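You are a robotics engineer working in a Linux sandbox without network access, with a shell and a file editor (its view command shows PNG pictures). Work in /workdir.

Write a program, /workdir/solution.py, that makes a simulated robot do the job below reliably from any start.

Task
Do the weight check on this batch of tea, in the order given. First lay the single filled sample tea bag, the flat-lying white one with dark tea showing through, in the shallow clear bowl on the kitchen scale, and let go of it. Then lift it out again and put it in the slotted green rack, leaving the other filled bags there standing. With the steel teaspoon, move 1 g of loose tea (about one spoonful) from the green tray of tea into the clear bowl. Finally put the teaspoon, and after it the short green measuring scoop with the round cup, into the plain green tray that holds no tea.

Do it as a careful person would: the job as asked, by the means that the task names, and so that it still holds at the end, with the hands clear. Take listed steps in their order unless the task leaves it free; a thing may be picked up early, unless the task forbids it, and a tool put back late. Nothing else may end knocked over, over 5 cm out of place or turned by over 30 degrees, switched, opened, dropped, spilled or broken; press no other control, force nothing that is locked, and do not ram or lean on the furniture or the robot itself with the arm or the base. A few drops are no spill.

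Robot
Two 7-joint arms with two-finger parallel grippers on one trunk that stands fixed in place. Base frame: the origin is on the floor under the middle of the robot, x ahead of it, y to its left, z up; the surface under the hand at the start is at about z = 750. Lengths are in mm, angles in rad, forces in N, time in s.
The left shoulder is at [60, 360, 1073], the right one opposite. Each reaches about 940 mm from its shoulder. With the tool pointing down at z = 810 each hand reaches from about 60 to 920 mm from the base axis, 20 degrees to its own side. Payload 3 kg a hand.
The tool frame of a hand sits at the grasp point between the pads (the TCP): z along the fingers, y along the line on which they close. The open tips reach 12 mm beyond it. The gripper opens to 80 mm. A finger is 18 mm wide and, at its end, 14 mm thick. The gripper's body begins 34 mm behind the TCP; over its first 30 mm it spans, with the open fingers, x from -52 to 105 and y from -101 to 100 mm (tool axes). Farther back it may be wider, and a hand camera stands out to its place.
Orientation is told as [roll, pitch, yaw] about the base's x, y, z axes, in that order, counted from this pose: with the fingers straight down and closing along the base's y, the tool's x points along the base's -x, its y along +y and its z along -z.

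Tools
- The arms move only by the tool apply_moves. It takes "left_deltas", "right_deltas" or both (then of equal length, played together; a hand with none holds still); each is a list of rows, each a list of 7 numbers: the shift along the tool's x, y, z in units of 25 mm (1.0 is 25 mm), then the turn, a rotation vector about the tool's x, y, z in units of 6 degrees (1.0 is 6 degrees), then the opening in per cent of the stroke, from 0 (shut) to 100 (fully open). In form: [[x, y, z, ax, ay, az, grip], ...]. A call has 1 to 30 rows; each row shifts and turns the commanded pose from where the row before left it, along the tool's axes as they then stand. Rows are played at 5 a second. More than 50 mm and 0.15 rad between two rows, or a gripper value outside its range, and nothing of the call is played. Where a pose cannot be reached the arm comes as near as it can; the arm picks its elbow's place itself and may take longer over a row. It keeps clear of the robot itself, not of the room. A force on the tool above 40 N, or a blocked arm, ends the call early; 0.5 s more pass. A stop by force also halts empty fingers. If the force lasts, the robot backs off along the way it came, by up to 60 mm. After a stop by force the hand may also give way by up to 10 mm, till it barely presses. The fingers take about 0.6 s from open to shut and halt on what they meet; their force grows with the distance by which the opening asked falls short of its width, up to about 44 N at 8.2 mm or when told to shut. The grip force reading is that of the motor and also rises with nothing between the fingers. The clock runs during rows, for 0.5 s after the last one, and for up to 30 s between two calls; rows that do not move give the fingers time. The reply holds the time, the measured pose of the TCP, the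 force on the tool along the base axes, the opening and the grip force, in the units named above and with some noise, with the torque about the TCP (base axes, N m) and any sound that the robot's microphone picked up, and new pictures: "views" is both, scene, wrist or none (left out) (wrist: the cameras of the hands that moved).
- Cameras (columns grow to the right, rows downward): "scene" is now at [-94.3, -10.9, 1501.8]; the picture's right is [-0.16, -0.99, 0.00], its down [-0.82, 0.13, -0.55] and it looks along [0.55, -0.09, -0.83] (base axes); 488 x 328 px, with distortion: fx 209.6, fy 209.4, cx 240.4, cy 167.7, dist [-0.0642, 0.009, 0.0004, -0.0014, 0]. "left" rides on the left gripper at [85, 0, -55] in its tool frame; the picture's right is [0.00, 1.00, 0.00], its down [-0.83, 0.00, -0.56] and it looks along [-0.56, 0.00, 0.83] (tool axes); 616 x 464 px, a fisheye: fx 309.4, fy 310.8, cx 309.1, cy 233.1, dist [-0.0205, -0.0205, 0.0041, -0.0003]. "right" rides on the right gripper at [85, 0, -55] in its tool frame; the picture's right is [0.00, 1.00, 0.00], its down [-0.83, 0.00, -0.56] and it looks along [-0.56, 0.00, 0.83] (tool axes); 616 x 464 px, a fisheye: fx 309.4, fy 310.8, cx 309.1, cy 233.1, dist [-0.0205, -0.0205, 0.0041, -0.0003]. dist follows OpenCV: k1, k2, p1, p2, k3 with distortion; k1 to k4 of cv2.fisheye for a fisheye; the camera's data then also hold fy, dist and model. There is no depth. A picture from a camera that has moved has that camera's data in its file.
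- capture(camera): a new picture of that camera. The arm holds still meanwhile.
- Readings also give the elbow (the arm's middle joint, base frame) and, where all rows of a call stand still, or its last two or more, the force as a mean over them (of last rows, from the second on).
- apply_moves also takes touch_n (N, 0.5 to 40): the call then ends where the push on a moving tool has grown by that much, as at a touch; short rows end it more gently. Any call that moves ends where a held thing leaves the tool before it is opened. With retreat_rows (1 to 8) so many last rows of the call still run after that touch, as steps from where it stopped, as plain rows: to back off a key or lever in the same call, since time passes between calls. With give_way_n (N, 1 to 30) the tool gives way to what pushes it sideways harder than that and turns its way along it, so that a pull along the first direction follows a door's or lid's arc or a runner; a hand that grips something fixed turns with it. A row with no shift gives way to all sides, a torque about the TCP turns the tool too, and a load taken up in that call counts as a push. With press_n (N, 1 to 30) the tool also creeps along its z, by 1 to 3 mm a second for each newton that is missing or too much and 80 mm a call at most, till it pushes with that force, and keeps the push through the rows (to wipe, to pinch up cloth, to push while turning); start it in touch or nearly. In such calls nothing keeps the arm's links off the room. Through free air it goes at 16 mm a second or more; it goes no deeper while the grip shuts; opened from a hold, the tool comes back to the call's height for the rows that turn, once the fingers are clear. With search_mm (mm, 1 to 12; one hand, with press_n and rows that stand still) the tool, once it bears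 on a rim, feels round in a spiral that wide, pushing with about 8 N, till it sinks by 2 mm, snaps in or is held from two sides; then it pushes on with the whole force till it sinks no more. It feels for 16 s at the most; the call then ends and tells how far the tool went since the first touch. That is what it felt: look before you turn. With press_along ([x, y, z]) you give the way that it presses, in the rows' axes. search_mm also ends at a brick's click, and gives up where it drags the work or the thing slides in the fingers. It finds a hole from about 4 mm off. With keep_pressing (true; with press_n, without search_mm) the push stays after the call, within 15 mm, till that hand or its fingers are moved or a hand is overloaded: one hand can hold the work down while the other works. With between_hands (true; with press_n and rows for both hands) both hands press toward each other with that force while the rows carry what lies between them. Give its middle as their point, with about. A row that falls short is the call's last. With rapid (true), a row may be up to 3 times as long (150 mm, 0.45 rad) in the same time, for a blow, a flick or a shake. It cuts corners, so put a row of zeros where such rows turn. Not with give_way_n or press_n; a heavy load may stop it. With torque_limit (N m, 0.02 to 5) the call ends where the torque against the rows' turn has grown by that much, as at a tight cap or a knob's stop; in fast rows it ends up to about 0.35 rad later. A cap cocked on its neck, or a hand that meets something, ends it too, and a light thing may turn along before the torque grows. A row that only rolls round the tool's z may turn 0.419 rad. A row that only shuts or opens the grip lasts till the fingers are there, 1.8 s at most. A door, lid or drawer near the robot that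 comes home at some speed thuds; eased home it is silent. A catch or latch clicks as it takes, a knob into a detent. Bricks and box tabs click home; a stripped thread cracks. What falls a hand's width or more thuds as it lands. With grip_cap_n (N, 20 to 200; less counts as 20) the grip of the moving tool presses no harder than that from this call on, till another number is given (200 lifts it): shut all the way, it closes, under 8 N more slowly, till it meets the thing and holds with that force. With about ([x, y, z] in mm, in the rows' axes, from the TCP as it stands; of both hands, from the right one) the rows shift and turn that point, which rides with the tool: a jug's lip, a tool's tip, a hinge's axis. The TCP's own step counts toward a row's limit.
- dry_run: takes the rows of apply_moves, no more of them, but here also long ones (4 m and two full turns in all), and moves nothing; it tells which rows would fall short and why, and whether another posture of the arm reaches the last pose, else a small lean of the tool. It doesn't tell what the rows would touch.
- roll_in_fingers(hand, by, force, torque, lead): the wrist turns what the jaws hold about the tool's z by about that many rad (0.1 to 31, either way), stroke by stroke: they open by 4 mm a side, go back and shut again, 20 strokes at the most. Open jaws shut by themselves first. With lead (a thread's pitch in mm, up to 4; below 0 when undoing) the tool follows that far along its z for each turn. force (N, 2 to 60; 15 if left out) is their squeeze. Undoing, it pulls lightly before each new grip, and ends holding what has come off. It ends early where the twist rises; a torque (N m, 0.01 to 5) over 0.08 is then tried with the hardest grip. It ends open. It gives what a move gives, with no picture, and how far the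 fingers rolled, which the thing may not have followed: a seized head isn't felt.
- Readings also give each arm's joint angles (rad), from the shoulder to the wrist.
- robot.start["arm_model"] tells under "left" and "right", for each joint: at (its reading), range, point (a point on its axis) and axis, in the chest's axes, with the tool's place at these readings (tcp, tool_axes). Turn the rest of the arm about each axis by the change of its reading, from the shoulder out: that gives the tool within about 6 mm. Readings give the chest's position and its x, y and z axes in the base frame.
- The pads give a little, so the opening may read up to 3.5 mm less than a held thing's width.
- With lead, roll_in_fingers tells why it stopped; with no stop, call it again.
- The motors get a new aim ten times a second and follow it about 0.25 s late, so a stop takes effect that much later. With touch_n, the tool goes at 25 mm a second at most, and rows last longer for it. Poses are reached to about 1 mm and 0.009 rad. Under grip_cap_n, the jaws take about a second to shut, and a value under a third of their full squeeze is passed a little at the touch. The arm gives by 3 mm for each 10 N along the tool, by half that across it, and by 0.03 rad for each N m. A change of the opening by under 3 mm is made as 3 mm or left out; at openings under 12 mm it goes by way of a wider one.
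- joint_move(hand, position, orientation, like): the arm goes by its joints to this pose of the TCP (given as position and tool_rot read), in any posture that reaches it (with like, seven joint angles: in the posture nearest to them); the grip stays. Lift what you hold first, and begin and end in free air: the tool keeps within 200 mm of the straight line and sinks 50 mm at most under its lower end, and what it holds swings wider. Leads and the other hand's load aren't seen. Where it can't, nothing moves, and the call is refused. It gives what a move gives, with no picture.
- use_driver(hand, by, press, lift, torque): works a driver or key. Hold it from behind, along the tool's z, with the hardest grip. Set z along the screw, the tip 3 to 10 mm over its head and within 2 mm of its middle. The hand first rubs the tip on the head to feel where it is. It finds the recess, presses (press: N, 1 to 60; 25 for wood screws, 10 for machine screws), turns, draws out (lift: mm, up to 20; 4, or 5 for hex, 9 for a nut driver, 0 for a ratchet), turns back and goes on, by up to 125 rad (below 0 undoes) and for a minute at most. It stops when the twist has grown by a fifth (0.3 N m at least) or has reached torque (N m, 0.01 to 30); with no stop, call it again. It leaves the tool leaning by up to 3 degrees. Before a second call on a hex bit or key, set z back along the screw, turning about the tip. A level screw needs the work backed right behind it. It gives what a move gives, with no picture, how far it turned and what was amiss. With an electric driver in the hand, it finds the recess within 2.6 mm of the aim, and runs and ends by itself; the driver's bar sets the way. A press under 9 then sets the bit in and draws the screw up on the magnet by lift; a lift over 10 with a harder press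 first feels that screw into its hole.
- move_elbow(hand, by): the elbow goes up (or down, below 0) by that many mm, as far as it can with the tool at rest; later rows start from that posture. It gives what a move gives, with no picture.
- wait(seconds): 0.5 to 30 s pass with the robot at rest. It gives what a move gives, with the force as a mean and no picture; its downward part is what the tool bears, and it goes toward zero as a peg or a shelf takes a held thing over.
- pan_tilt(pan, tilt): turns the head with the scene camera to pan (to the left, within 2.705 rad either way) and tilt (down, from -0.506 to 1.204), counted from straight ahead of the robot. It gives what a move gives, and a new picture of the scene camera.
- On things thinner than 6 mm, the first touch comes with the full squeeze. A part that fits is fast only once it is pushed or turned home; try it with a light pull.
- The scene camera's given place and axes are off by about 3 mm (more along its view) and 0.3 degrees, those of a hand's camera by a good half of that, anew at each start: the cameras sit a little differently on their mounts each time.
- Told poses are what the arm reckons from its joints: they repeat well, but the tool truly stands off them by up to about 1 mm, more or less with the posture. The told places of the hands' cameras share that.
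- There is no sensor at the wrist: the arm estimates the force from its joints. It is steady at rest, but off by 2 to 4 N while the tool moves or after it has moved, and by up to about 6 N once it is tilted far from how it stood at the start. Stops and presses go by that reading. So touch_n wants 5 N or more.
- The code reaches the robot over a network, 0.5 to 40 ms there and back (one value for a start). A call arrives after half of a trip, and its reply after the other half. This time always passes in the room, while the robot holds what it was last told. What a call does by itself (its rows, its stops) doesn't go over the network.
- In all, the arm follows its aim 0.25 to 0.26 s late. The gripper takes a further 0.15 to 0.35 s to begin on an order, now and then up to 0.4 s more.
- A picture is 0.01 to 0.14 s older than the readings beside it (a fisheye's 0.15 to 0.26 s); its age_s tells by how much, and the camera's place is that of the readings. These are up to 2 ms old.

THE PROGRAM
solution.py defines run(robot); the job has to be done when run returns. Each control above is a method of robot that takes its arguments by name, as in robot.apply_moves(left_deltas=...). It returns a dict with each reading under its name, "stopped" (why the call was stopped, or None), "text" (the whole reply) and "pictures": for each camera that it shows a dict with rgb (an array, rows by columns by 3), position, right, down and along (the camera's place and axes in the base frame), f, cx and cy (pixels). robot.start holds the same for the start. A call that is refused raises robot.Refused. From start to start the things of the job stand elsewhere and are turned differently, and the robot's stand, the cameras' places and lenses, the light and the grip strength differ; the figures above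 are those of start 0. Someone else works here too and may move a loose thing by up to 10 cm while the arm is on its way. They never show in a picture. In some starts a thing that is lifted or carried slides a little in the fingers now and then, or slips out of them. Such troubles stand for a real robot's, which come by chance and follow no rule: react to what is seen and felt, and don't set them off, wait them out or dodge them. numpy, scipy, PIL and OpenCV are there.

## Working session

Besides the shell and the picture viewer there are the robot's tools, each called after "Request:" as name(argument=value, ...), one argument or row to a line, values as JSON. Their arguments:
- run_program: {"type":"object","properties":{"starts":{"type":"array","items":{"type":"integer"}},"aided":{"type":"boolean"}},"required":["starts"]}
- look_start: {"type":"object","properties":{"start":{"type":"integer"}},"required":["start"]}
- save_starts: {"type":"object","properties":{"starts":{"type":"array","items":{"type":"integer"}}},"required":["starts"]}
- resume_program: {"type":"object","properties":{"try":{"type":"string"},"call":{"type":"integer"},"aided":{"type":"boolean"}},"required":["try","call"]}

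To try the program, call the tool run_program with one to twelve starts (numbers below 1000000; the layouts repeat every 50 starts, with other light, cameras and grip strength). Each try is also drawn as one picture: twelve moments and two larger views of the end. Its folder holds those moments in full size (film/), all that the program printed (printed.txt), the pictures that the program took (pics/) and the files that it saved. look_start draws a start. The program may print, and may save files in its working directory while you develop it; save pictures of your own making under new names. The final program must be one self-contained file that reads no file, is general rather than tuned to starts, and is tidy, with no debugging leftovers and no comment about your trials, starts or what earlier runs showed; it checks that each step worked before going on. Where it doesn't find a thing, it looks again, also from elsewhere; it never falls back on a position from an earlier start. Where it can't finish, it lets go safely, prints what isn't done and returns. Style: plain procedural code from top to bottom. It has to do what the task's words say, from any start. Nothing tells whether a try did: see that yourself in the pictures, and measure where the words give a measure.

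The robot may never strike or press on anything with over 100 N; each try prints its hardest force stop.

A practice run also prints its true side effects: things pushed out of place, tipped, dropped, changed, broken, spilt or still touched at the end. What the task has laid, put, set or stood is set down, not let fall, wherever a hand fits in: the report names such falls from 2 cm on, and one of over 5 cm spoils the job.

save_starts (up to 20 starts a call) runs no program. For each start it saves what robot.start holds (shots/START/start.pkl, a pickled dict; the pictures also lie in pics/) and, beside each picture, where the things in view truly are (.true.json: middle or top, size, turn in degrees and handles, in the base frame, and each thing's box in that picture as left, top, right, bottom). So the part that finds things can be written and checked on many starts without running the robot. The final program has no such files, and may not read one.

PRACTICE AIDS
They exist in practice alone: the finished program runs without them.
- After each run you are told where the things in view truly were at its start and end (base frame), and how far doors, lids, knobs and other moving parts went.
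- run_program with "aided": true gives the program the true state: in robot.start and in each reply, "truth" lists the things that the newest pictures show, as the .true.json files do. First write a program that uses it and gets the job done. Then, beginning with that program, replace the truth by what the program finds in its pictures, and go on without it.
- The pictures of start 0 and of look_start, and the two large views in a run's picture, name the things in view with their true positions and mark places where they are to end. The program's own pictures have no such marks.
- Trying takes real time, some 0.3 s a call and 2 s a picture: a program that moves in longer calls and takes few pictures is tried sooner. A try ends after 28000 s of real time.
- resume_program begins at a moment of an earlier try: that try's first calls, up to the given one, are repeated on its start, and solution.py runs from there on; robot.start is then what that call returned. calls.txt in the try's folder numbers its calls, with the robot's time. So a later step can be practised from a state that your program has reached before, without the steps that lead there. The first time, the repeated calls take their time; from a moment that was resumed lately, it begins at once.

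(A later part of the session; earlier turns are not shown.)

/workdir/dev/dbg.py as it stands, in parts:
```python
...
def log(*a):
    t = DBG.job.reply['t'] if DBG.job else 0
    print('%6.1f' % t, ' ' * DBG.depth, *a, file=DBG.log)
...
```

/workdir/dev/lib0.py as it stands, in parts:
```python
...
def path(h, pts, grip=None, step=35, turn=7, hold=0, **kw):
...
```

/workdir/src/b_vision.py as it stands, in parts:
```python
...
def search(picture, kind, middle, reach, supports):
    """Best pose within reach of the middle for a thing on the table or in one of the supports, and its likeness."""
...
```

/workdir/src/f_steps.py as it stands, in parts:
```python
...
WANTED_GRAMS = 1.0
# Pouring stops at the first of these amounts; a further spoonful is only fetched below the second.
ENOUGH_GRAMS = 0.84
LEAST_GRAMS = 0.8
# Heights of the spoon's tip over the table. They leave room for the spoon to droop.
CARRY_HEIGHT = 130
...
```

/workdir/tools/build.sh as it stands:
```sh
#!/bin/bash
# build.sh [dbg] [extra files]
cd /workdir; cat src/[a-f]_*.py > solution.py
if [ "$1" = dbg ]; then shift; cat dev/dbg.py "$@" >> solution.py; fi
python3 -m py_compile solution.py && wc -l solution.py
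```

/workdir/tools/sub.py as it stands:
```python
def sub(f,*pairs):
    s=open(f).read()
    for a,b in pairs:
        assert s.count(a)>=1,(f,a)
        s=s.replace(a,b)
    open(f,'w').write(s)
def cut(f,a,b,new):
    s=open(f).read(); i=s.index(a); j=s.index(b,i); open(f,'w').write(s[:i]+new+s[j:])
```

Request:
run_program(
  starts=[200,201,202,203,204,205,206,207,208,209,210,211],
  aided=true,
)

```text
start 200: the program ran to its end; ended at 401 s after 260 calls; force stops 0; side effects: none; picture: runs/044_start200/film.png
truly, at the start (base frame, mm): sample tea bag middle [540.0, 117.0, 757.0], turned -90.0 degrees; weighing bowl middle [679.0, -264.0, 801.0], turned -90.0 degrees; slotted rack middle [751.0, 315.0, 781.0], turned -90.0 degrees; teaspoon middle [469.0, -115.0, 757.0], turned -93.0 degrees; tea tray middle [752.0, -80.0, 780.0], turned -89.0 degrees; bright green tray middle [741.0, 86.0, 780.0], turned -87.0 degrees; measuring scoop middle [484.0, -247.0, 763.0], turned 167.0 degrees; tare button middle [589.0, -251.0, 772.0], slid to -0.0 (shut 0.0, open 2.0); power button middle [595.0, -231.0, 772.0], slid to -0.0 (shut 0.0, open 2.0); filled tea bag middle [653.0, 223.0, 825.0], turned -89.0 degrees; kitchen scale middle [656.0, -258.0, 766.0], turned -105.0 degrees; filled tea bag middle [673.0, 223.0, 825.0], turned -90.0 degrees; filled tea bag middle [690.0, 223.0, 824.0], turned -89.0 degrees; filled tea bag middle [707.0, 222.0, 826.0], turned -90.0 degrees; filled tea bag middle [660.0, 299.0, 825.0], turned -89.0 degrees; empty tea bag middle [716.0, -416.0, 797.0]
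truly, at the end (base frame, mm): sample tea bag middle [587.0, 253.0, 781.0]; weighing bowl middle [679.0, -264.0, 801.0], turned -90.0 degrees; slotted rack middle [751.0, 315.0, 781.0], turned -90.0 degrees; teaspoon middle [751.0, 60.0, 761.0], turned 3.0 degrees; tea tray middle [752.0, -80.0, 780.0], turned -89.0 degrees; bright green tray middle [741.0, 86.0, 780.0], turned -87.0 degrees; measuring scoop middle [659.0, 74.0, 767.0], turned -124.0 degrees; tare button middle [589.0, -251.0, 772.0], slid to -0.0 (shut 0.0, open 2.0); power button middle [595.0, -231.0, 772.0], slid to -0.0 (shut 0.0, open 2.0); kitchen scale middle [656.0, -258.0, 766.0], turned -105.0 degrees; empty tea bag middle [626.0, -402.0, 756.0]; empty tea bag middle [627.0, -407.0, 758.0]; empty tea bag middle [637.0, -416.0, 757.0]; pink basket middle [697.0, -413.0, 786.0], turned -91.0 degrees; empty tea bag middle [716.0, -416.0, 797.0]; bag bundle middle [745.0, -414.0, 798.0], turned -91.0 degrees
truly, parts that move: tare button slides from 0 (shut) to 2 (open) mm: -0 at the start, -0 to -0 on the way, -0 at the end; power button slides from 0 (shut) to 2 (open) mm: -0 at the start, -0 to -0 on the way, -0 at the end
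tea in the bowl: about 0.85 g
done

start 201: the program ran to its end; ended at 402 s after 260 calls; force stops 0; side effects: none; picture: runs/044_start201/film.png
truly, at the start (base frame, mm): sample tea bag middle [590.0, 117.0, 757.0], turned -90.0 degrees; weighing bowl middle [729.0, -264.0, 801.0], turned -90.0 degrees; slotted rack middle [801.0, 315.0, 781.0], turned -90.0 degrees; teaspoon middle [552.0, -93.0, 757.0], turned -28.0 degrees; tea tray middle [802.0, -80.0, 780.0], turned -88.0 degrees; bright green tray middle [791.0, 86.0, 780.0], turned -87.0 degrees; measuring scoop middle [542.0, -209.0, 763.0], turned -22.0 degrees; filled tea bag middle [703.0, 223.0, 825.0], turned -89.0 degrees; filled tea bag middle [723.0, 224.0, 825.0], turned -90.0 degrees; filled tea bag middle [740.0, 223.0, 824.0], turned -89.0 degrees; filled tea bag middle [710.0, 300.0, 825.0], turned -89.0 degrees; filled tea bag middle [757.0, 222.0, 826.0], turned -90.0 degrees; tare button middle [639.0, -251.0, 772.0], slid to -0.0 (shut 0.0, open 2.0); filled tea bag middle [727.0, 299.0, 826.0], turned -91.0 degrees; filled tea bag middle [747.0, 299.0, 824.0], turned -89.0 degrees; filled tea bag middle [778.0, 223.0, 825.0], turned -91.0 degrees
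truly, at the end (base frame, mm): sample tea bag middle [638.0, 256.0, 781.0]; weighing bowl middle [730.0, -263.0, 801.0], turned -91.0 degrees; slotted rack middle [801.0, 315.0, 781.0], turned -90.0 degrees; teaspoon middle [750.0, 58.0, 761.0], turned 3.0 degrees; tea tray middle [802.0, -80.0, 780.0], turned -88.0 degrees; bright green tray middle [791.0, 86.0, 780.0], turned -87.0 degrees; measuring scoop middle [725.0, 91.0, 767.0], turned 39.0 degrees; tare button middle [639.0, -251.0, 772.0], slid to -0.0 (shut 0.0, open 2.0); power button middle [645.0, -231.0, 772.0], slid to -0.0 (shut 0.0, open 2.0); empty tea bag middle [676.0, -402.0, 756.0]; empty tea bag middle [677.0, -406.0, 758.0]; kitchen scale middle [706.0, -258.0, 766.0], turned -105.0 degrees; empty tea bag middle [687.0, -416.0, 757.0]; pink basket middle [747.0, -412.0, 786.0], turned -91.0 degrees; empty tea bag middle [766.0, -415.0, 797.0]; bag bundle middle [795.0, -414.0, 798.0], turned -91.0 degrees
truly, parts that move: tare button slides from 0 (shut) to 2 (open) mm: -0 at the start, -0 to -0 on the way, -0 at the end; power button slides from 0 (shut) to 2 (open) mm: -0 at the start, -0 to -0 on the way, -0 at the end
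tea in the bowl: about 0.85 g
done

start 202: the program ran to its end; ended at 385 s after 239 calls; force stops 0; side effects: none; picture: runs/044_start202/film.png
truly, at the start (base frame, mm): sample tea bag middle [590.0, 67.0, 757.0], turned -90.0 degrees; weighing bowl middle [729.0, -314.0, 801.0], turned -90.0 degrees; slotted rack middle [801.0, 265.0, 781.0], turned -90.0 degrees; teaspoon middle [551.0, -95.0, 757.0], turned 163.0 degrees; tea tray middle [802.0, -130.0, 780.0], turned -89.0 degrees; bright green tray middle [791.0, 36.0, 780.0], turned -87.0 degrees; measuring scoop middle [526.0, -337.0, 763.0], turned 128.0 degrees; tare button middle [639.0, -301.0, 772.0], slid to -0.0 (shut 0.0, open 2.0); power button middle [645.0, -281.0, 772.0], slid to -0.0 (shut 0.0, open 2.0); kitchen scale middle [706.0, -308.0, 766.0], turned -105.0 degrees; filled tea bag middle [703.0, 173.0, 825.0], turned -89.0 degrees; filled tea bag middle [723.0, 173.0, 825.0], turned -90.0 degrees; filled tea bag middle [740.0, 173.0, 824.0], turned -89.0 degrees; filled tea bag middle [710.0, 249.0, 825.0], turned -89.0 degrees; empty tea bag middle [766.0, -466.0, 797.0]; filled tea bag middle [757.0, 172.0, 826.0], turned -90.0 degrees
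truly, at the end (base frame, mm): sample tea bag middle [631.0, 209.0, 781.0]; weighing bowl middle [728.0, -315.0, 801.0], turned -90.0 degrees; slotted rack middle [801.0, 265.0, 781.0], turned -90.0 degrees; teaspoon middle [780.0, 9.0, 761.0], turned 3.0 degrees; tea tray middle [802.0, -130.0, 780.0], turned -89.0 degrees; bright green tray middle [791.0, 36.0, 780.0], turned -87.0 degrees; measuring scoop middle [709.0, 25.0, 767.0], turned -124.0 degrees; tare button middle [639.0, -301.0, 772.0], slid to -0.0 (shut 0.0, open 2.0); power button middle [645.0, -281.0, 772.0], slid to -0.0 (shut 0.0, open 2.0); kitchen scale middle [706.0, -308.0, 766.0], turned -105.0 degrees; empty tea bag middle [676.0, -452.0, 756.0]; empty tea bag middle [677.0, -457.0, 758.0]; empty tea bag middle [687.0, -466.0, 757.0]; pink basket middle [747.0, -463.0, 786.0], turned -91.0 degrees; empty tea bag middle [766.0, -466.0, 797.0]; bag bundle middle [795.0, -464.0, 798.0], turned -91.0 degrees
truly, parts that move: tare button slides from 0 (shut) to 2 (open) mm: -0 at the start, -0 to -0 on the way, -0 at the end; power button slides from 0 (shut) to 2 (open) mm: -0 at the start, -0 to -0 on the way, -0 at the end
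tea in the bowl: about 0.91 g
done

start 203: the program ran to its end; ended at 384 s after 242 calls; force stops 0; side effects: none; picture: runs/044_start203/film.png
truly, at the start (base frame, mm): sample tea bag middle [490.0, 67.0, 757.0], turned -90.0 degrees; weighing bowl middle [629.0, -314.0, 801.0], turned -90.0 degrees; slotted rack middle [701.0, 265.0, 781.0], turned -90.0 degrees; teaspoon middle [432.0, -69.0, 757.0], turned 101.0 degrees; tea tray middle [702.0, -130.0, 780.0], turned -89.0 degrees; bright green tray middle [691.0, 36.0, 780.0], turned -87.0 degrees; measuring scoop middle [460.0, -320.0, 763.0], turned 92.0 degrees; filled tea bag middle [640.0, 173.0, 824.0], turned -89.0 degrees; filled tea bag middle [623.0, 173.0, 825.0], turned -90.0 degrees; filled tea bag middle [657.0, 172.0, 826.0], turned -90.0 degrees; filled tea bag middle [603.0, 173.0, 825.0], turned -89.0 degrees; filled tea bag middle [678.0, 173.0, 825.0], turned -91.0 degrees; filled tea bag middle [695.0, 173.0, 825.0], turned -90.0 degrees; filled tea bag middle [717.0, 173.0, 824.0], turned -91.0 degrees; filled tea bag middle [734.0, 171.0, 827.0], turned -91.0 degrees; filled tea bag middle [627.0, 249.0, 826.0], turned -91.0 degrees
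truly, at the end (base frame, mm): sample tea bag middle [538.0, 223.0, 781.0]; weighing bowl middle [629.0, -315.0, 801.0], turned -90.0 degrees; slotted rack middle [701.0, 265.0, 781.0], turned -90.0 degrees; teaspoon middle [722.0, 13.0, 761.0], turned 2.0 degrees; tea tray middle [702.0, -130.0, 780.0], turned -89.0 degrees; bright green tray middle [691.0, 36.0, 780.0], turned -87.0 degrees; measuring scoop middle [605.0, 37.0, 767.0], turned 171.0 degrees; tare button middle [539.0, -301.0, 772.0], slid to -0.0 (shut 0.0, open 2.0); power button middle [545.0, -281.0, 772.0], slid to -0.0 (shut 0.0, open 2.0); kitchen scale middle [606.0, -308.0, 766.0], turned -105.0 degrees; empty tea bag middle [576.0, -452.0, 756.0]; empty tea bag middle [577.0, -457.0, 758.0]; empty tea bag middle [587.0, -466.0, 757.0]; empty tea bag middle [666.0, -466.0, 797.0]; pink basket middle [647.0, -463.0, 786.0], turned -91.0 degrees; bag bundle middle [695.0, -464.0, 798.0], turned -91.0 degrees
truly, parts that move: tare button slides from 0 (shut) to 2 (open) mm: -0 at the start, -0 to -0 on the way, -0 at the end; power button slides from 0 (shut) to 2 (open) mm: -0 at the start, -0 to -0 on the way, -0 at the end
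tea in the bowl: about 0.94 g
done

start 204: the program ran to its end; ended at 382 s after 243 calls; force stops 0; side effects: none; picture: runs/044_start204/film.png
truly, at the start (base frame, mm): sample tea bag middle [540.0, 17.0, 757.0], turned -90.0 degrees; weighing bowl middle [679.0, -364.0, 801.0], turned -90.0 degrees; slotted rack middle [751.0, 215.0, 781.0], turned -90.0 degrees; teaspoon middle [505.0, -115.0, 757.0], turned 3.0 degrees; tea tray middle [752.0, -180.0, 780.0], turned -88.0 degrees; bright green tray middle [741.0, -14.0, 780.0], turned -87.0 degrees; measuring scoop middle [479.0, -360.0, 763.0], turned 37.0 degrees; filled tea bag middle [653.0, 123.0, 825.0], turned -89.0 degrees; filled tea bag middle [673.0, 124.0, 825.0], turned -90.0 degrees; filled tea bag middle [690.0, 123.0, 824.0], turned -89.0 degrees; filled tea bag middle [660.0, 200.0, 825.0], turned -89.0 degrees; filled tea bag middle [707.0, 122.0, 826.0], turned -90.0 degrees; filled tea bag middle [677.0, 199.0, 826.0], turned -91.0 degrees; filled tea bag middle [697.0, 199.0, 824.0], turned -89.0 degrees; filled tea bag middle [728.0, 123.0, 825.0], turned -91.0 degrees; filled tea bag middle [715.0, 197.0, 825.0], turned -89.0 degrees
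truly, at the end (base frame, mm): sample tea bag middle [596.0, 165.0, 781.0]; weighing bowl middle [679.0, -364.0, 801.0], turned -90.0 degrees; slotted rack middle [751.0, 216.0, 781.0], turned -90.0 degrees; teaspoon middle [770.0, -36.0, 761.0], turned 3.0 degrees; tea tray middle [752.0, -180.0, 780.0], turned -88.0 degrees; bright green tray middle [741.0, -14.0, 780.0], turned -87.0 degrees; measuring scoop middle [666.0, -3.0, 767.0], turned 93.0 degrees; power button middle [595.0, -331.0, 772.0], slid to -0.0 (shut 0.0, open 2.0); tare button middle [589.0, -351.0, 772.0], slid to -0.0 (shut 0.0, open 2.0); kitchen scale middle [656.0, -358.0, 766.0], turned -105.0 degrees; empty tea bag middle [626.0, -502.0, 756.0]; empty tea bag middle [627.0, -506.0, 758.0]; empty tea bag middle [637.0, -516.0, 757.0]; pink basket middle [697.0, -512.0, 786.0], turned -91.0 degrees; empty tea bag middle [716.0, -515.0, 797.0]; bag bundle middle [745.0, -514.0, 798.0], turned -91.0 degrees
truly, parts that move: tare button slides from 0 (shut) to 2 (open) mm: -0 at the start, -0 to -0 on the way, -0 at the end; power button slides from 0 (shut) to 2 (open) mm: -0 at the start, -0 to -0 on the way, -0 at the end
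tea in the bowl: about 1.10 g
done

start 205: the program ran to its end; ended at 381 s after 248 calls; force stops 0; side effects: none; picture: runs/044_start205/film.png
truly, at the start (base frame, mm): sample tea bag middle [590.0, 17.0, 757.0], turned -90.0 degrees; weighing bowl middle [729.0, -364.0, 801.0], turned -90.0 degrees; slotted rack middle [801.0, 215.0, 781.0], turned -90.0 degrees; teaspoon middle [552.0, -153.0, 757.0], turned 122.0 degrees; tea tray middle [802.0, -180.0, 780.0], turned -89.0 degrees; bright green tray middle [791.0, -14.0, 780.0], turned -87.0 degrees; measuring scoop middle [524.0, -446.0, 763.0], turned -120.0 degrees; filled tea bag middle [703.0, 123.0, 825.0], turned -89.0 degrees; filled tea bag middle [723.0, 123.0, 825.0], turned -90.0 degrees; filled tea bag middle [710.0, 199.0, 825.0], turned -89.0 degrees; filled tea bag middle [740.0, 123.0, 824.0], turned -89.0 degrees; filled tea bag middle [727.0, 198.0, 826.0], turned -91.0 degrees; filled tea bag middle [757.0, 122.0, 826.0], turned -90.0 degrees; filled tea bag middle [748.0, 199.0, 824.0], turned -89.0 degrees; filled tea bag middle [778.0, 123.0, 825.0], turned -91.0 degrees; filled tea bag middle [765.0, 197.0, 825.0], turned -89.0 degrees
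truly, at the end (base frame, mm): sample tea bag middle [646.0, 169.0, 781.0]; weighing bowl middle [729.0, -364.0, 801.0], turned -90.0 degrees; slotted rack middle [801.0, 215.0, 781.0], turned -90.0 degrees; teaspoon middle [809.0, -41.0, 761.0], turned 4.0 degrees; tea tray middle [802.0, -180.0, 780.0], turned -89.0 degrees; bright green tray middle [791.0, -14.0, 780.0], turned -87.0 degrees; measuring scoop middle [706.0, -28.0, 767.0], turned -87.0 degrees; tare button middle [639.0, -351.0, 772.0], slid to -0.0 (shut 0.0, open 2.0); power button middle [645.0, -331.0, 772.0], slid to -0.0 (shut 0.0, open 2.0); kitchen scale middle [706.0, -358.0, 766.0], turned -105.0 degrees; empty tea bag middle [677.0, -507.0, 758.0]; empty tea bag middle [687.0, -516.0, 757.0]; pink basket middle [747.0, -513.0, 786.0], turned -91.0 degrees; empty tea bag middle [766.0, -516.0, 797.0]
truly, parts that move: tare button slides from 0 (shut) to 2 (open) mm: -0 at the start, -0 to -0 on the way, -0 at the end; power button slides from 0 (shut) to 2 (open) mm: -0 at the start, -0 to -0 on the way, -0 at the end
tea in the bowl: about 0.87 g
done

start 206: the program ran to its end; ended at 565 s after 345 calls; force stops 0; side effects: none; picture: runs/044_start206/film.png
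truly, at the start (base frame, mm): sample tea bag middle [540.0, 67.0, 757.0], turned -90.0 degrees; weighing bowl middle [679.0, -314.0, 801.0], turned -90.0 degrees; slotted rack middle [751.0, 265.0, 781.0], turned -90.0 degrees; teaspoon middle [469.0, -72.0, 757.0], turned 98.0 degrees; tea tray middle [752.0, -130.0, 780.0], turned -88.0 degrees; bright green tray middle [741.0, 36.0, 780.0], turned -87.0 degrees; measuring scoop middle [476.0, -275.0, 763.0], turned -108.0 degrees; filled tea bag middle [653.0, 173.0, 825.0], turned -89.0 degrees; filled tea bag middle [673.0, 174.0, 825.0], turned -90.0 degrees; filled tea bag middle [660.0, 250.0, 825.0], turned -89.0 degrees; filled tea bag middle [690.0, 173.0, 824.0], turned -89.0 degrees; filled tea bag middle [677.0, 249.0, 826.0], turned -91.0 degrees; filled tea bag middle [697.0, 249.0, 824.0], turned -89.0 degrees; filled tea bag middle [707.0, 172.0, 826.0], turned -90.0 degrees; filled tea bag middle [715.0, 247.0, 825.0], turned -89.0 degrees; filled tea bag middle [728.0, 173.0, 825.0], turned -91.0 degrees
truly, at the end (base frame, mm): sample tea bag middle [592.0, 217.0, 782.0]; weighing bowl middle [679.0, -315.0, 801.0], turned -90.0 degrees; slotted rack middle [751.0, 266.0, 781.0], turned -90.0 degrees; teaspoon middle [771.0, 13.0, 761.0], turned 3.0 degrees; tea tray middle [752.0, -130.0, 780.0], turned -88.0 degrees; bright green tray middle [741.0, 36.0, 780.0], turned -87.0 degrees; measuring scoop middle [657.0, 23.0, 767.0], turned -123.0 degrees; tare button middle [589.0, -301.0, 772.0], slid to -0.0 (shut 0.0, open 2.0); power button middle [595.0, -281.0, 772.0], slid to -0.0 (shut 0.0, open 2.0); kitchen scale middle [656.0, -308.0, 766.0], turned -105.0 degrees; empty tea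 bag middle [627.0, -456.0, 758.0]; empty tea bag middle [637.0, -466.0, 757.0]; pink basket middle [697.0, -462.0, 786.0], turned -91.0 degrees; empty tea bag middle [716.0, -465.0, 797.0]; bag bundle middle [745.0, -464.0, 798.0], turned -91.0 degrees; filled tea bag middle [667.0, 324.0, 826.0], turned -89.0 degrees
truly, parts that move: power button slides from 0 (shut) to 2 (open) mm: -0 at the start, -0 to -0 on the way, -0 at the end; tare button slides from 0 (shut) to 2 (open) mm: -0 at the start, -0 to -0 on the way, -0 at the end
tea in the bowl: about 0.84 g
done

start 207: the program ran to its end; ended at 558 s after 358 calls; force stops 0; side effects: none; picture: runs/044_start207/film.png
truly, at the start (base frame, mm): sample tea bag middle [490.0, 67.0, 757.0], turned -90.0 degrees; weighing bowl middle [629.0, -314.0, 801.0], turned -90.0 degrees; slotted rack middle [701.0, 265.0, 781.0], turned -90.0 degrees; teaspoon middle [504.0, -53.0, 757.0], turned 88.0 degrees; tea tray middle [702.0, -130.0, 780.0], turned -89.0 degrees; bright green tray middle [691.0, 36.0, 780.0], turned -87.0 degrees; measuring scoop middle [451.0, -335.0, 763.0], turned 69.0 degrees; tare button middle [539.0, -301.0, 772.0], slid to -0.0 (shut 0.0, open 2.0); filled tea bag middle [657.0, 172.0, 826.0], turned -90.0 degrees; power button middle [545.0, -281.0, 772.0], slid to -0.0 (shut 0.0, open 2.0); filled tea bag middle [640.0, 173.0, 824.0], turned -89.0 degrees; filled tea bag middle [678.0, 173.0, 825.0], turned -91.0 degrees; filled tea bag middle [623.0, 173.0, 825.0], turned -90.0 degrees; filled tea bag middle [695.0, 173.0, 825.0], turned -90.0 degrees; filled tea bag middle [603.0, 173.0, 825.0], turned -89.0 degrees; filled tea bag middle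 [717.0, 173.0, 824.0], turned -91.0 degrees
truly, at the end (base frame, mm): sample tea bag middle [545.0, 215.0, 781.0]; weighing bowl middle [629.0, -314.0, 801.0], turned -90.0 degrees; slotted rack middle [701.0, 265.0, 781.0], turned -90.0 degrees; teaspoon middle [720.0, 12.0, 761.0], turned 3.0 degrees; tea tray middle [702.0, -130.0, 780.0], turned -89.0 degrees; bright green tray middle [691.0, 36.0, 780.0], turned -87.0 degrees; measuring scoop middle [628.0, 36.0, 767.0], turned 12.0 degrees; tare button middle [539.0, -301.0, 772.0], slid to -0.0 (shut 0.0, open 2.0); power button middle [545.0, -281.0, 772.0], slid to -0.0 (shut 0.0, open 2.0); kitchen scale middle [606.0, -308.0, 766.0], turned -105.0 degrees; empty tea bag middle [576.0, -452.0, 756.0]; empty tea bag middle [577.0, -457.0, 758.0]; empty tea bag middle [587.0, -466.0, 757.0]; empty tea bag middle [666.0, -466.0, 797.0]; pink basket middle [647.0, -463.0, 786.0], turned -91.0 degrees; bag bundle middle [695.0, -464.0, 798.0], turned -91.0 degrees
truly, parts that move: tare button slides from 0 (shut) to 2 (open) mm: -0 at the start, -0 to -0 on the way, -0 at the end; power button slides from 0 (shut) to 2 (open) mm: -0 at the start, -0 to -0 on the way, -0 at the end
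tea in the bowl: about 0.80 g
done

start 208: the program ran to its end; ended at 488 s after 304 calls; force stops 0; side effects: none; picture: runs/044_start208/film.png
truly, at the start (base frame, mm): sample tea bag middle [540.0, 67.0, 757.0], turned -90.0 degrees; weighing bowl middle [679.0, -314.0, 801.0], turned -90.0 degrees; slotted rack middle [751.0, 265.0, 781.0], turned -90.0 degrees; teaspoon middle [510.0, -243.0, 757.0], turned 92.0 degrees; tea tray middle [752.0, -130.0, 780.0], turned -89.0 degrees; bright green tray middle [741.0, 36.0, 780.0], turned -87.0 degrees; measuring scoop middle [485.0, -387.0, 763.0], turned -99.0 degrees; tare button middle [589.0, -301.0, 772.0], slid to -0.0 (shut 0.0, open 2.0); power button middle [595.0, -281.0, 772.0], slid to -0.0 (shut 0.0, open 2.0); kitchen scale middle [656.0, -308.0, 766.0], turned -105.0 degrees; empty tea bag middle [716.0, -466.0, 797.0]; empty tea bag middle [626.0, -452.0, 756.0]; empty tea bag middle [627.0, -457.0, 758.0]; pink basket middle [697.0, -463.0, 786.0], turned -91.0 degrees; empty tea bag middle [617.0, -458.0, 754.0]; empty tea bag middle [626.0, -463.0, 755.0]
truly, at the end (base frame, mm): sample tea bag middle [593.0, 218.0, 782.0]; weighing bowl middle [679.0, -314.0, 801.0], turned -90.0 degrees; slotted rack middle [751.0, 265.0, 781.0], turned -90.0 degrees; teaspoon middle [771.0, 12.0, 761.0], turned 3.0 degrees; tea tray middle [752.0, -130.0, 780.0], turned -89.0 degrees; bright green tray middle [741.0, 36.0, 780.0], turned -87.0 degrees; measuring scoop middle [664.0, 30.0, 767.0], turned -160.0 degrees; tare button middle [589.0, -301.0, 772.0], slid to -0.0 (shut 0.0, open 2.0); power button middle [595.0, -281.0, 772.0], slid to -0.0 (shut 0.0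, open 2.0); kitchen scale middle [656.0, -308.0, 766.0], turned -105.0 degrees; empty tea bag middle [627.0, -457.0, 758.0]; empty tea bag middle [637.0, -466.0, 757.0]; pink basket middle [697.0, -463.0, 786.0], turned -91.0 degrees; empty tea bag middle [716.0, -466.0, 797.0]; bag bundle middle [745.0, -464.0, 798.0], turned -91.0 degrees; filled tea bag middle [667.0, 324.0, 826.0], turned -89.0 degrees
truly, parts that move: tare button slides from 0 (shut) to 2 (open) mm: -0 at the start, -0 to -0 on the way, -0 at the end; power button slides from 0 (shut) to 2 (open) mm: -0 at the start, -0 to -0 on the way, -0 at the end
tea in the bowl: about 0.87 g
done

start 209: the program ran to its end; ended at 423 s after 266 calls; force stops 0; side effects: none; picture: runs/044_start209/film.png
truly, at the start (base frame, mm): sample tea bag middle [540.0, 67.0, 757.0], turned -90.0 degrees; weighing bowl middle [679.0, -314.0, 801.0], turned -90.0 degrees; slotted rack middle [751.0, 265.0, 781.0], turned -90.0 degrees; teaspoon middle [465.0, -55.0, 757.0], turned -98.0 degrees; tea tray middle [752.0, -130.0, 780.0], turned -89.0 degrees; bright green tray middle [741.0, 36.0, 780.0], turned -87.0 degrees; measuring scoop middle [482.0, -243.0, 763.0], turned -68.0 degrees; tare button middle [589.0, -301.0, 772.0], slid to -0.0 (shut 0.0, open 2.0); power button middle [595.0, -281.0, 772.0], slid to -0.0 (shut 0.0, open 2.0); kitchen scale middle [656.0, -308.0, 766.0], turned -105.0 degrees; empty tea bag middle [716.0, -466.0, 797.0]; empty tea bag middle [626.0, -452.0, 756.0]; empty tea bag middle [627.0, -457.0, 758.0]; empty tea bag middle [617.0, -458.0, 754.0]; pink basket middle [697.0, -463.0, 786.0], turned -91.0 degrees; empty tea bag middle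 [626.0, -463.0, 755.0]
truly, at the end (base frame, mm): sample tea bag middle [590.0, 217.0, 782.0]; weighing bowl middle [679.0, -315.0, 801.0], turned -90.0 degrees; slotted rack middle [751.0, 265.0, 781.0], turned -90.0 degrees; teaspoon middle [769.0, 12.0, 761.0], turned 2.0 degrees; tea tray middle [752.0, -130.0, 780.0], turned -89.0 degrees; bright green tray middle [741.0, 36.0, 780.0], turned -87.0 degrees; measuring scoop middle [657.0, 23.0, 767.0], turned -123.0 degrees; tare button middle [589.0, -301.0, 772.0], slid to -0.0 (shut 0.0, open 2.0); power button middle [595.0, -281.0, 772.0], slid to -0.0 (shut 0.0, open 2.0); kitchen scale middle [656.0, -308.0, 766.0], turned -105.0 degrees; empty tea bag middle [626.0, -452.0, 756.0]; empty tea bag middle [627.0, -457.0, 758.0]; empty tea bag middle [637.0, -466.0, 757.0]; pink basket middle [697.0, -463.0, 786.0], turned -91.0 degrees; empty tea bag middle [716.0, -466.0, 797.0]; bag bundle middle [745.0, -464.0, 798.0], turned -91.0 degrees
truly, parts that move: tare button slides from 0 (shut) to 2 (open) mm: -0 at the start, -0 to -0 on the way, -0 at the end; power button slides from 0 (shut) to 2 (open) mm: -0 at the start, -0 to -0 on the way, -0 at the end
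tea in the bowl: about 0.96 g
done

start 210: the program ran to its end; ended at 364 s after 233 calls; force stops 0; side effects: none; picture: runs/044_start210/film.png
truly, at the start (base frame, mm): sample tea bag middle [490.0, 117.0, 757.0], turned -90.0 degrees; weighing bowl middle [629.0, -264.0, 801.0], turned -90.0 degrees; slotted rack middle [701.0, 315.0, 781.0], turned -90.0 degrees; teaspoon middle [422.0, -78.0, 757.0], turned -85.0 degrees; tea tray middle [702.0, -80.0, 780.0], turned -88.0 degrees; bright green tray middle [691.0, 86.0, 780.0], turned -87.0 degrees; measuring scoop middle [431.0, -358.0, 763.0], turned -151.0 degrees; filled tea bag middle [603.0, 223.0, 825.0], turned -89.0 degrees; tare button middle [539.0, -251.0, 772.0], slid to -0.0 (shut 0.0, open 2.0); power button middle [545.0, -231.0, 772.0], slid to -0.0 (shut 0.0, open 2.0); filled tea bag middle [623.0, 224.0, 825.0], turned -90.0 degrees; filled tea bag middle [640.0, 223.0, 824.0], turned -89.0 degrees; filled tea bag middle [657.0, 222.0, 826.0], turned -90.0 degrees; filled tea bag middle [610.0, 300.0, 825.0], turned -89.0 degrees; filled tea bag middle [627.0, 299.0, 826.0], turned -91.0 degrees; filled tea bag middle [678.0, 223.0, 825.0], turned -91.0 degrees
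truly, at the end (base frame, mm): sample tea bag middle [542.0, 269.0, 781.0]; weighing bowl middle [629.0, -263.0, 801.0], turned -91.0 degrees; slotted rack middle [701.0, 316.0, 781.0], turned -90.0 degrees; teaspoon middle [714.0, 62.0, 761.0], turned 3.0 degrees; tea tray middle [702.0, -80.0, 780.0], turned -89.0 degrees; bright green tray middle [691.0, 86.0, 780.0], turned -87.0 degrees; measuring scoop middle [607.0, 95.0, 767.0], turned 75.0 degrees; tare button middle [539.0, -251.0, 772.0], slid to -0.0 (shut 0.0, open 2.0); power button middle [545.0, -231.0, 772.0], slid to -0.0 (shut 0.0, open 2.0); kitchen scale middle [606.0, -258.0, 766.0], turned -105.0 degrees; empty tea bag middle [576.0, -402.0, 756.0]; empty tea bag middle [577.0, -406.0, 758.0]; empty tea bag middle [587.0, -416.0, 757.0]; empty tea bag middle [666.0, -415.0, 797.0]; pink basket middle [647.0, -412.0, 786.0], turned -91.0 degrees; bag bundle middle [695.0, -414.0, 798.0], turned -91.0 degrees
truly, parts that move: tare button slides from 0 (shut) to 2 (open) mm: -0 at the start, -0 to -0 on the way, -0 at the end; power button slides from 0 (shut) to 2 (open) mm: -0 at the start, -0 to -0 on the way, -0 at the end
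tea in the bowl: about 1.14 g
done

start 211: the program ran to its end; ended at 375 s after 243 calls; force stops 0; side effects: none; picture: runs/044_start211/film.png
truly, at the start (base frame, mm): sample tea bag middle [490.0, 67.0, 757.0], turned -90.0 degrees; weighing bowl middle [629.0, -314.0, 801.0], turned -90.0 degrees; slotted rack middle [701.0, 265.0, 781.0], turned -90.0 degrees; teaspoon middle [454.0, -58.0, 757.0], turned -48.0 degrees; tea tray middle [702.0, -130.0, 780.0], turned -89.0 degrees; bright green tray middle [691.0, 36.0, 780.0], turned -87.0 degrees; measuring scoop middle [447.0, -302.0, 763.0], turned -103.0 degrees; filled tea bag middle [603.0, 173.0, 825.0], turned -89.0 degrees; filled tea bag middle [623.0, 173.0, 825.0], turned -90.0 degrees; filled tea bag middle [640.0, 173.0, 824.0], turned -89.0 degrees; filled tea bag middle [657.0, 172.0, 826.0], turned -90.0 degrees; filled tea bag middle [678.0, 173.0, 825.0], turned -91.0 degrees; filled tea bag middle [695.0, 173.0, 825.0], turned -90.0 degrees; filled tea bag middle [610.0, 249.0, 825.0], turned -89.0 degrees; filled tea bag middle [627.0, 249.0, 826.0], turned -91.0 degrees; filled tea bag middle [717.0, 173.0, 824.0], turned -91.0 degrees
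truly, at the end (base frame, mm): sample tea bag middle [546.0, 216.0, 781.0]; weighing bowl middle [629.0, -314.0, 801.0], turned -90.0 degrees; slotted rack middle [701.0, 265.0, 781.0], turned -90.0 degrees; teaspoon middle [722.0, 11.0, 761.0], turned 4.0 degrees; tea tray middle [702.0, -130.0, 780.0], turned -89.0 degrees; bright green tray middle [691.0, 36.0, 780.0], turned -87.0 degrees; measuring scoop middle [627.0, 34.0, 767.0], turned 14.0 degrees; tare button middle [539.0, -301.0, 772.0], slid to -0.0 (shut 0.0, open 2.0); power button middle [545.0, -281.0, 772.0], slid to -0.0 (shut 0.0, open 2.0); kitchen scale middle [606.0, -308.0, 766.0], turned -105.0 degrees; empty tea bag middle [576.0, -452.0, 756.0]; empty tea bag middle [577.0, -457.0, 758.0]; empty tea bag middle [587.0, -466.0, 757.0]; empty tea bag middle [666.0, -466.0, 797.0]; pink basket middle [647.0, -463.0, 786.0], turned -91.0 degrees; bag bundle middle [695.0, -464.0, 798.0], turned -91.0 degrees
truly, parts that move: power button slides from 0 (shut) to 2 (open) mm: -0 at the start, -0 to -0 on the way, -0 at the end; tare button slides from 0 (shut) to 2 (open) mm: -0 at the start, -0 to -0 on the way, -0 at the end
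tea in the bowl: about 0.90 g
done
```

```bash
cd /workdir; cat > /tmp/inc.py <<'E'
import glob,re,numpy as np
from collections import Counter
J=[];ends=[]
for f in sorted(glob.glob('runs/0[234]*/log.txt')):
    n=f.split('/')[1]
    if n<'023': continue
    prev=None;tilt=None;pt=12;dig=0;last=None
    for l in open(f):
        if ' dig ' in l: dig+=1;pt=12
        m=re.search(r'pour bowl \(.*\) \S+ (\S+) ->',l)
        if m: tilt=float(m[1]);continue
        m=re.search(r'clumps (\S+)',l)
        if m:
            c=float(m[1])
            if tilt and prev is not None: J.append((prev,c-prev,pt,tilt,dig,n)); pt=tilt
            prev=c;tilt=None;last=c
    if last: ends.append(last)
print(len(ends),np.histogram(ends,np.arange(8.5,17))[0])
for lo,hi in((0,4),(4,7.5),(7.5,9.4),(9.4,11)):
    d=[round(j[1]) for j in J if lo<=j[0]<hi and j[1]>0.5]
    print(lo,hi,len(d),sorted(Counter(d).items()))
print([ (round(j[0],1),round(j[1],1),round(j[2]),round(j[3]),j[4]) for j in J if j[0]>=7.5 and j[1]>2.5])
for lo,hi in((12,13),(13,28),(28,36),(36,44),(44,52),(52,63)):
    d=[round(j[1]) for j in J if lo<=j[2]<hi and j[0]>6]
    print('from tilt',lo,hi,len(d),sorted(Counter(d).items()))
print(np.round(sorted(ends),1))
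E
python3 /tmp/inc.py
```

```text
89 [ 0 34 33  8  7  6  0  1]
0 4 224 [(1, 98), (2, 50), (3, 38), (4, 12), (5, 12), (6, 6), (7, 4), (8, 3), (11, 1)]
4 7.5 133 [(1, 65), (2, 30), (3, 15), (4, 12), (5, 5), (6, 3), (7, 2), (9, 1)]
7.5 9.4 77 [(1, 40), (2, 25), (3, 5), (4, 3), (5, 3), (6, 1)]
9.4 11 23 [(1, 12), (2, 6), (3, 3), (4, 1), (6, 1)]
[(8.2, 4.7, 59, 61, 1), (8.0, 2.8, 36, 38, 2), (7.8, 4.4, 42, 44, 2), (10.3, 2.6, 54, 57, 2), (9.4, 3.1, 50, 53, 1), (8.8, 4.3, 54, 57, 1), (8.7, 2.9, 59, 62, 1), (8.1, 2.9, 51, 54, 2), (10.0, 5.6, 47, 50, 1), (9.0, 5.0, 45, 48, 1), (7.7, 3.2, 56, 59, 1), (8.1, 4.1, 55, 58, 1), (8.9, 5.1, 44, 47, 2), (9.6, 3.3, 21, 30, 3), (9.4, 3.7, 59, 62, 1), (8.0, 5.6, 51, 54, 1), (7.8, 2.9, 43, 46, 2)]
from tilt 12 13 37 [(0, 22), (1, 12), (2, 3)]
from tilt 13 28 35 [(-1, 1), (0, 19), (1, 10), (2, 4), (3, 1)]
from tilt 28 36 54 [(0, 41), (1, 11), (2, 2)]
from tilt 36 44 114 [(-1, 1), (0, 86), (1, 17), (2, 6), (3, 2), (4, 1), (5, 1)]
from tilt 44 52 112 [(0, 72), (1, 19), (2, 8), (3, 4), (4, 4), (5, 1), (6, 3), (7, 1)]
from tilt 52 63 164 [(0, 122), (1, 13), (2, 18), (3, 7), (4, 3), (5, 1)]
[ 9.5  9.6  9.6  9.6  9.6  9.7  9.7  9.7  9.7  9.8 10.  10.  10.  10.1
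 10.1 10.1 10.1 10.1 10.2 10.2 10.2 10.2 10.2 10.2 10.2 10.2 10.3 10.4
 10.4 10.4 10.4 10.4 10.4 10.4 10.5 10.5 10.6 10.6 10.6 10.7 10.7 10.7
 10.7 10.7 10.8 10.8 10.8 10.8 10.9 10.9 10.9 11.  11.  11.  11.  11.
 11.  11.  11.  11.1 11.2 11.2 11.2 11.2 11.3 11.4 11.4 11.5 11.5 11.5
 11.6 11.7 12.  12.2 12.2 12.5 12.9 12.9 12.9 13.  13.1 13.1 13.6 13.8
 13.9 14.  14.  14.2 15.6]
```

```bash
cd /workdir; cat > /tmp/e.py <<'E'
import sys; sys.path.insert(0,'tools')
from sub import *
sub('src/f_steps.py',('''# Pouring stops at the first of these amounts; a further spoonful is only fetched below the second.
ENOUGH_GRAMS = 0.84
LEAST_GRAMS = 0.8
''','''# Clumps come off the spoon several at a time, so pouring stops a little short of what is wanted.
ENOUGH_GRAMS = 0.87
'''),('LEAST_GRAMS','ENOUGH_GRAMS'))
E
python3 /tmp/e.py; sed -n 326p src/f_steps.py; awk 'length>120{print FILENAME":"FNR": "$0}' src/*.py
```

```text
    """After a mishap: note where a lost thing will have fallen, get the hand clear, and lay down what it still holds."""
src/f_steps.py:326:     """After a mishap: note where a lost thing will have fallen, get the hand clear, and lay down what it still holds."""
```

```bash
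cd /workdir; sed -i 's/"""After a mishap: note where a lost thing will have fallen, get the hand clear, and lay down what it still holds."""/"""After a mishap: note where a lost thing will have fallen, get the hand clear, and lay down what it holds."""/' src/f_steps.py; tools/build.sh dbg
```

```text
1250 solution.py
```

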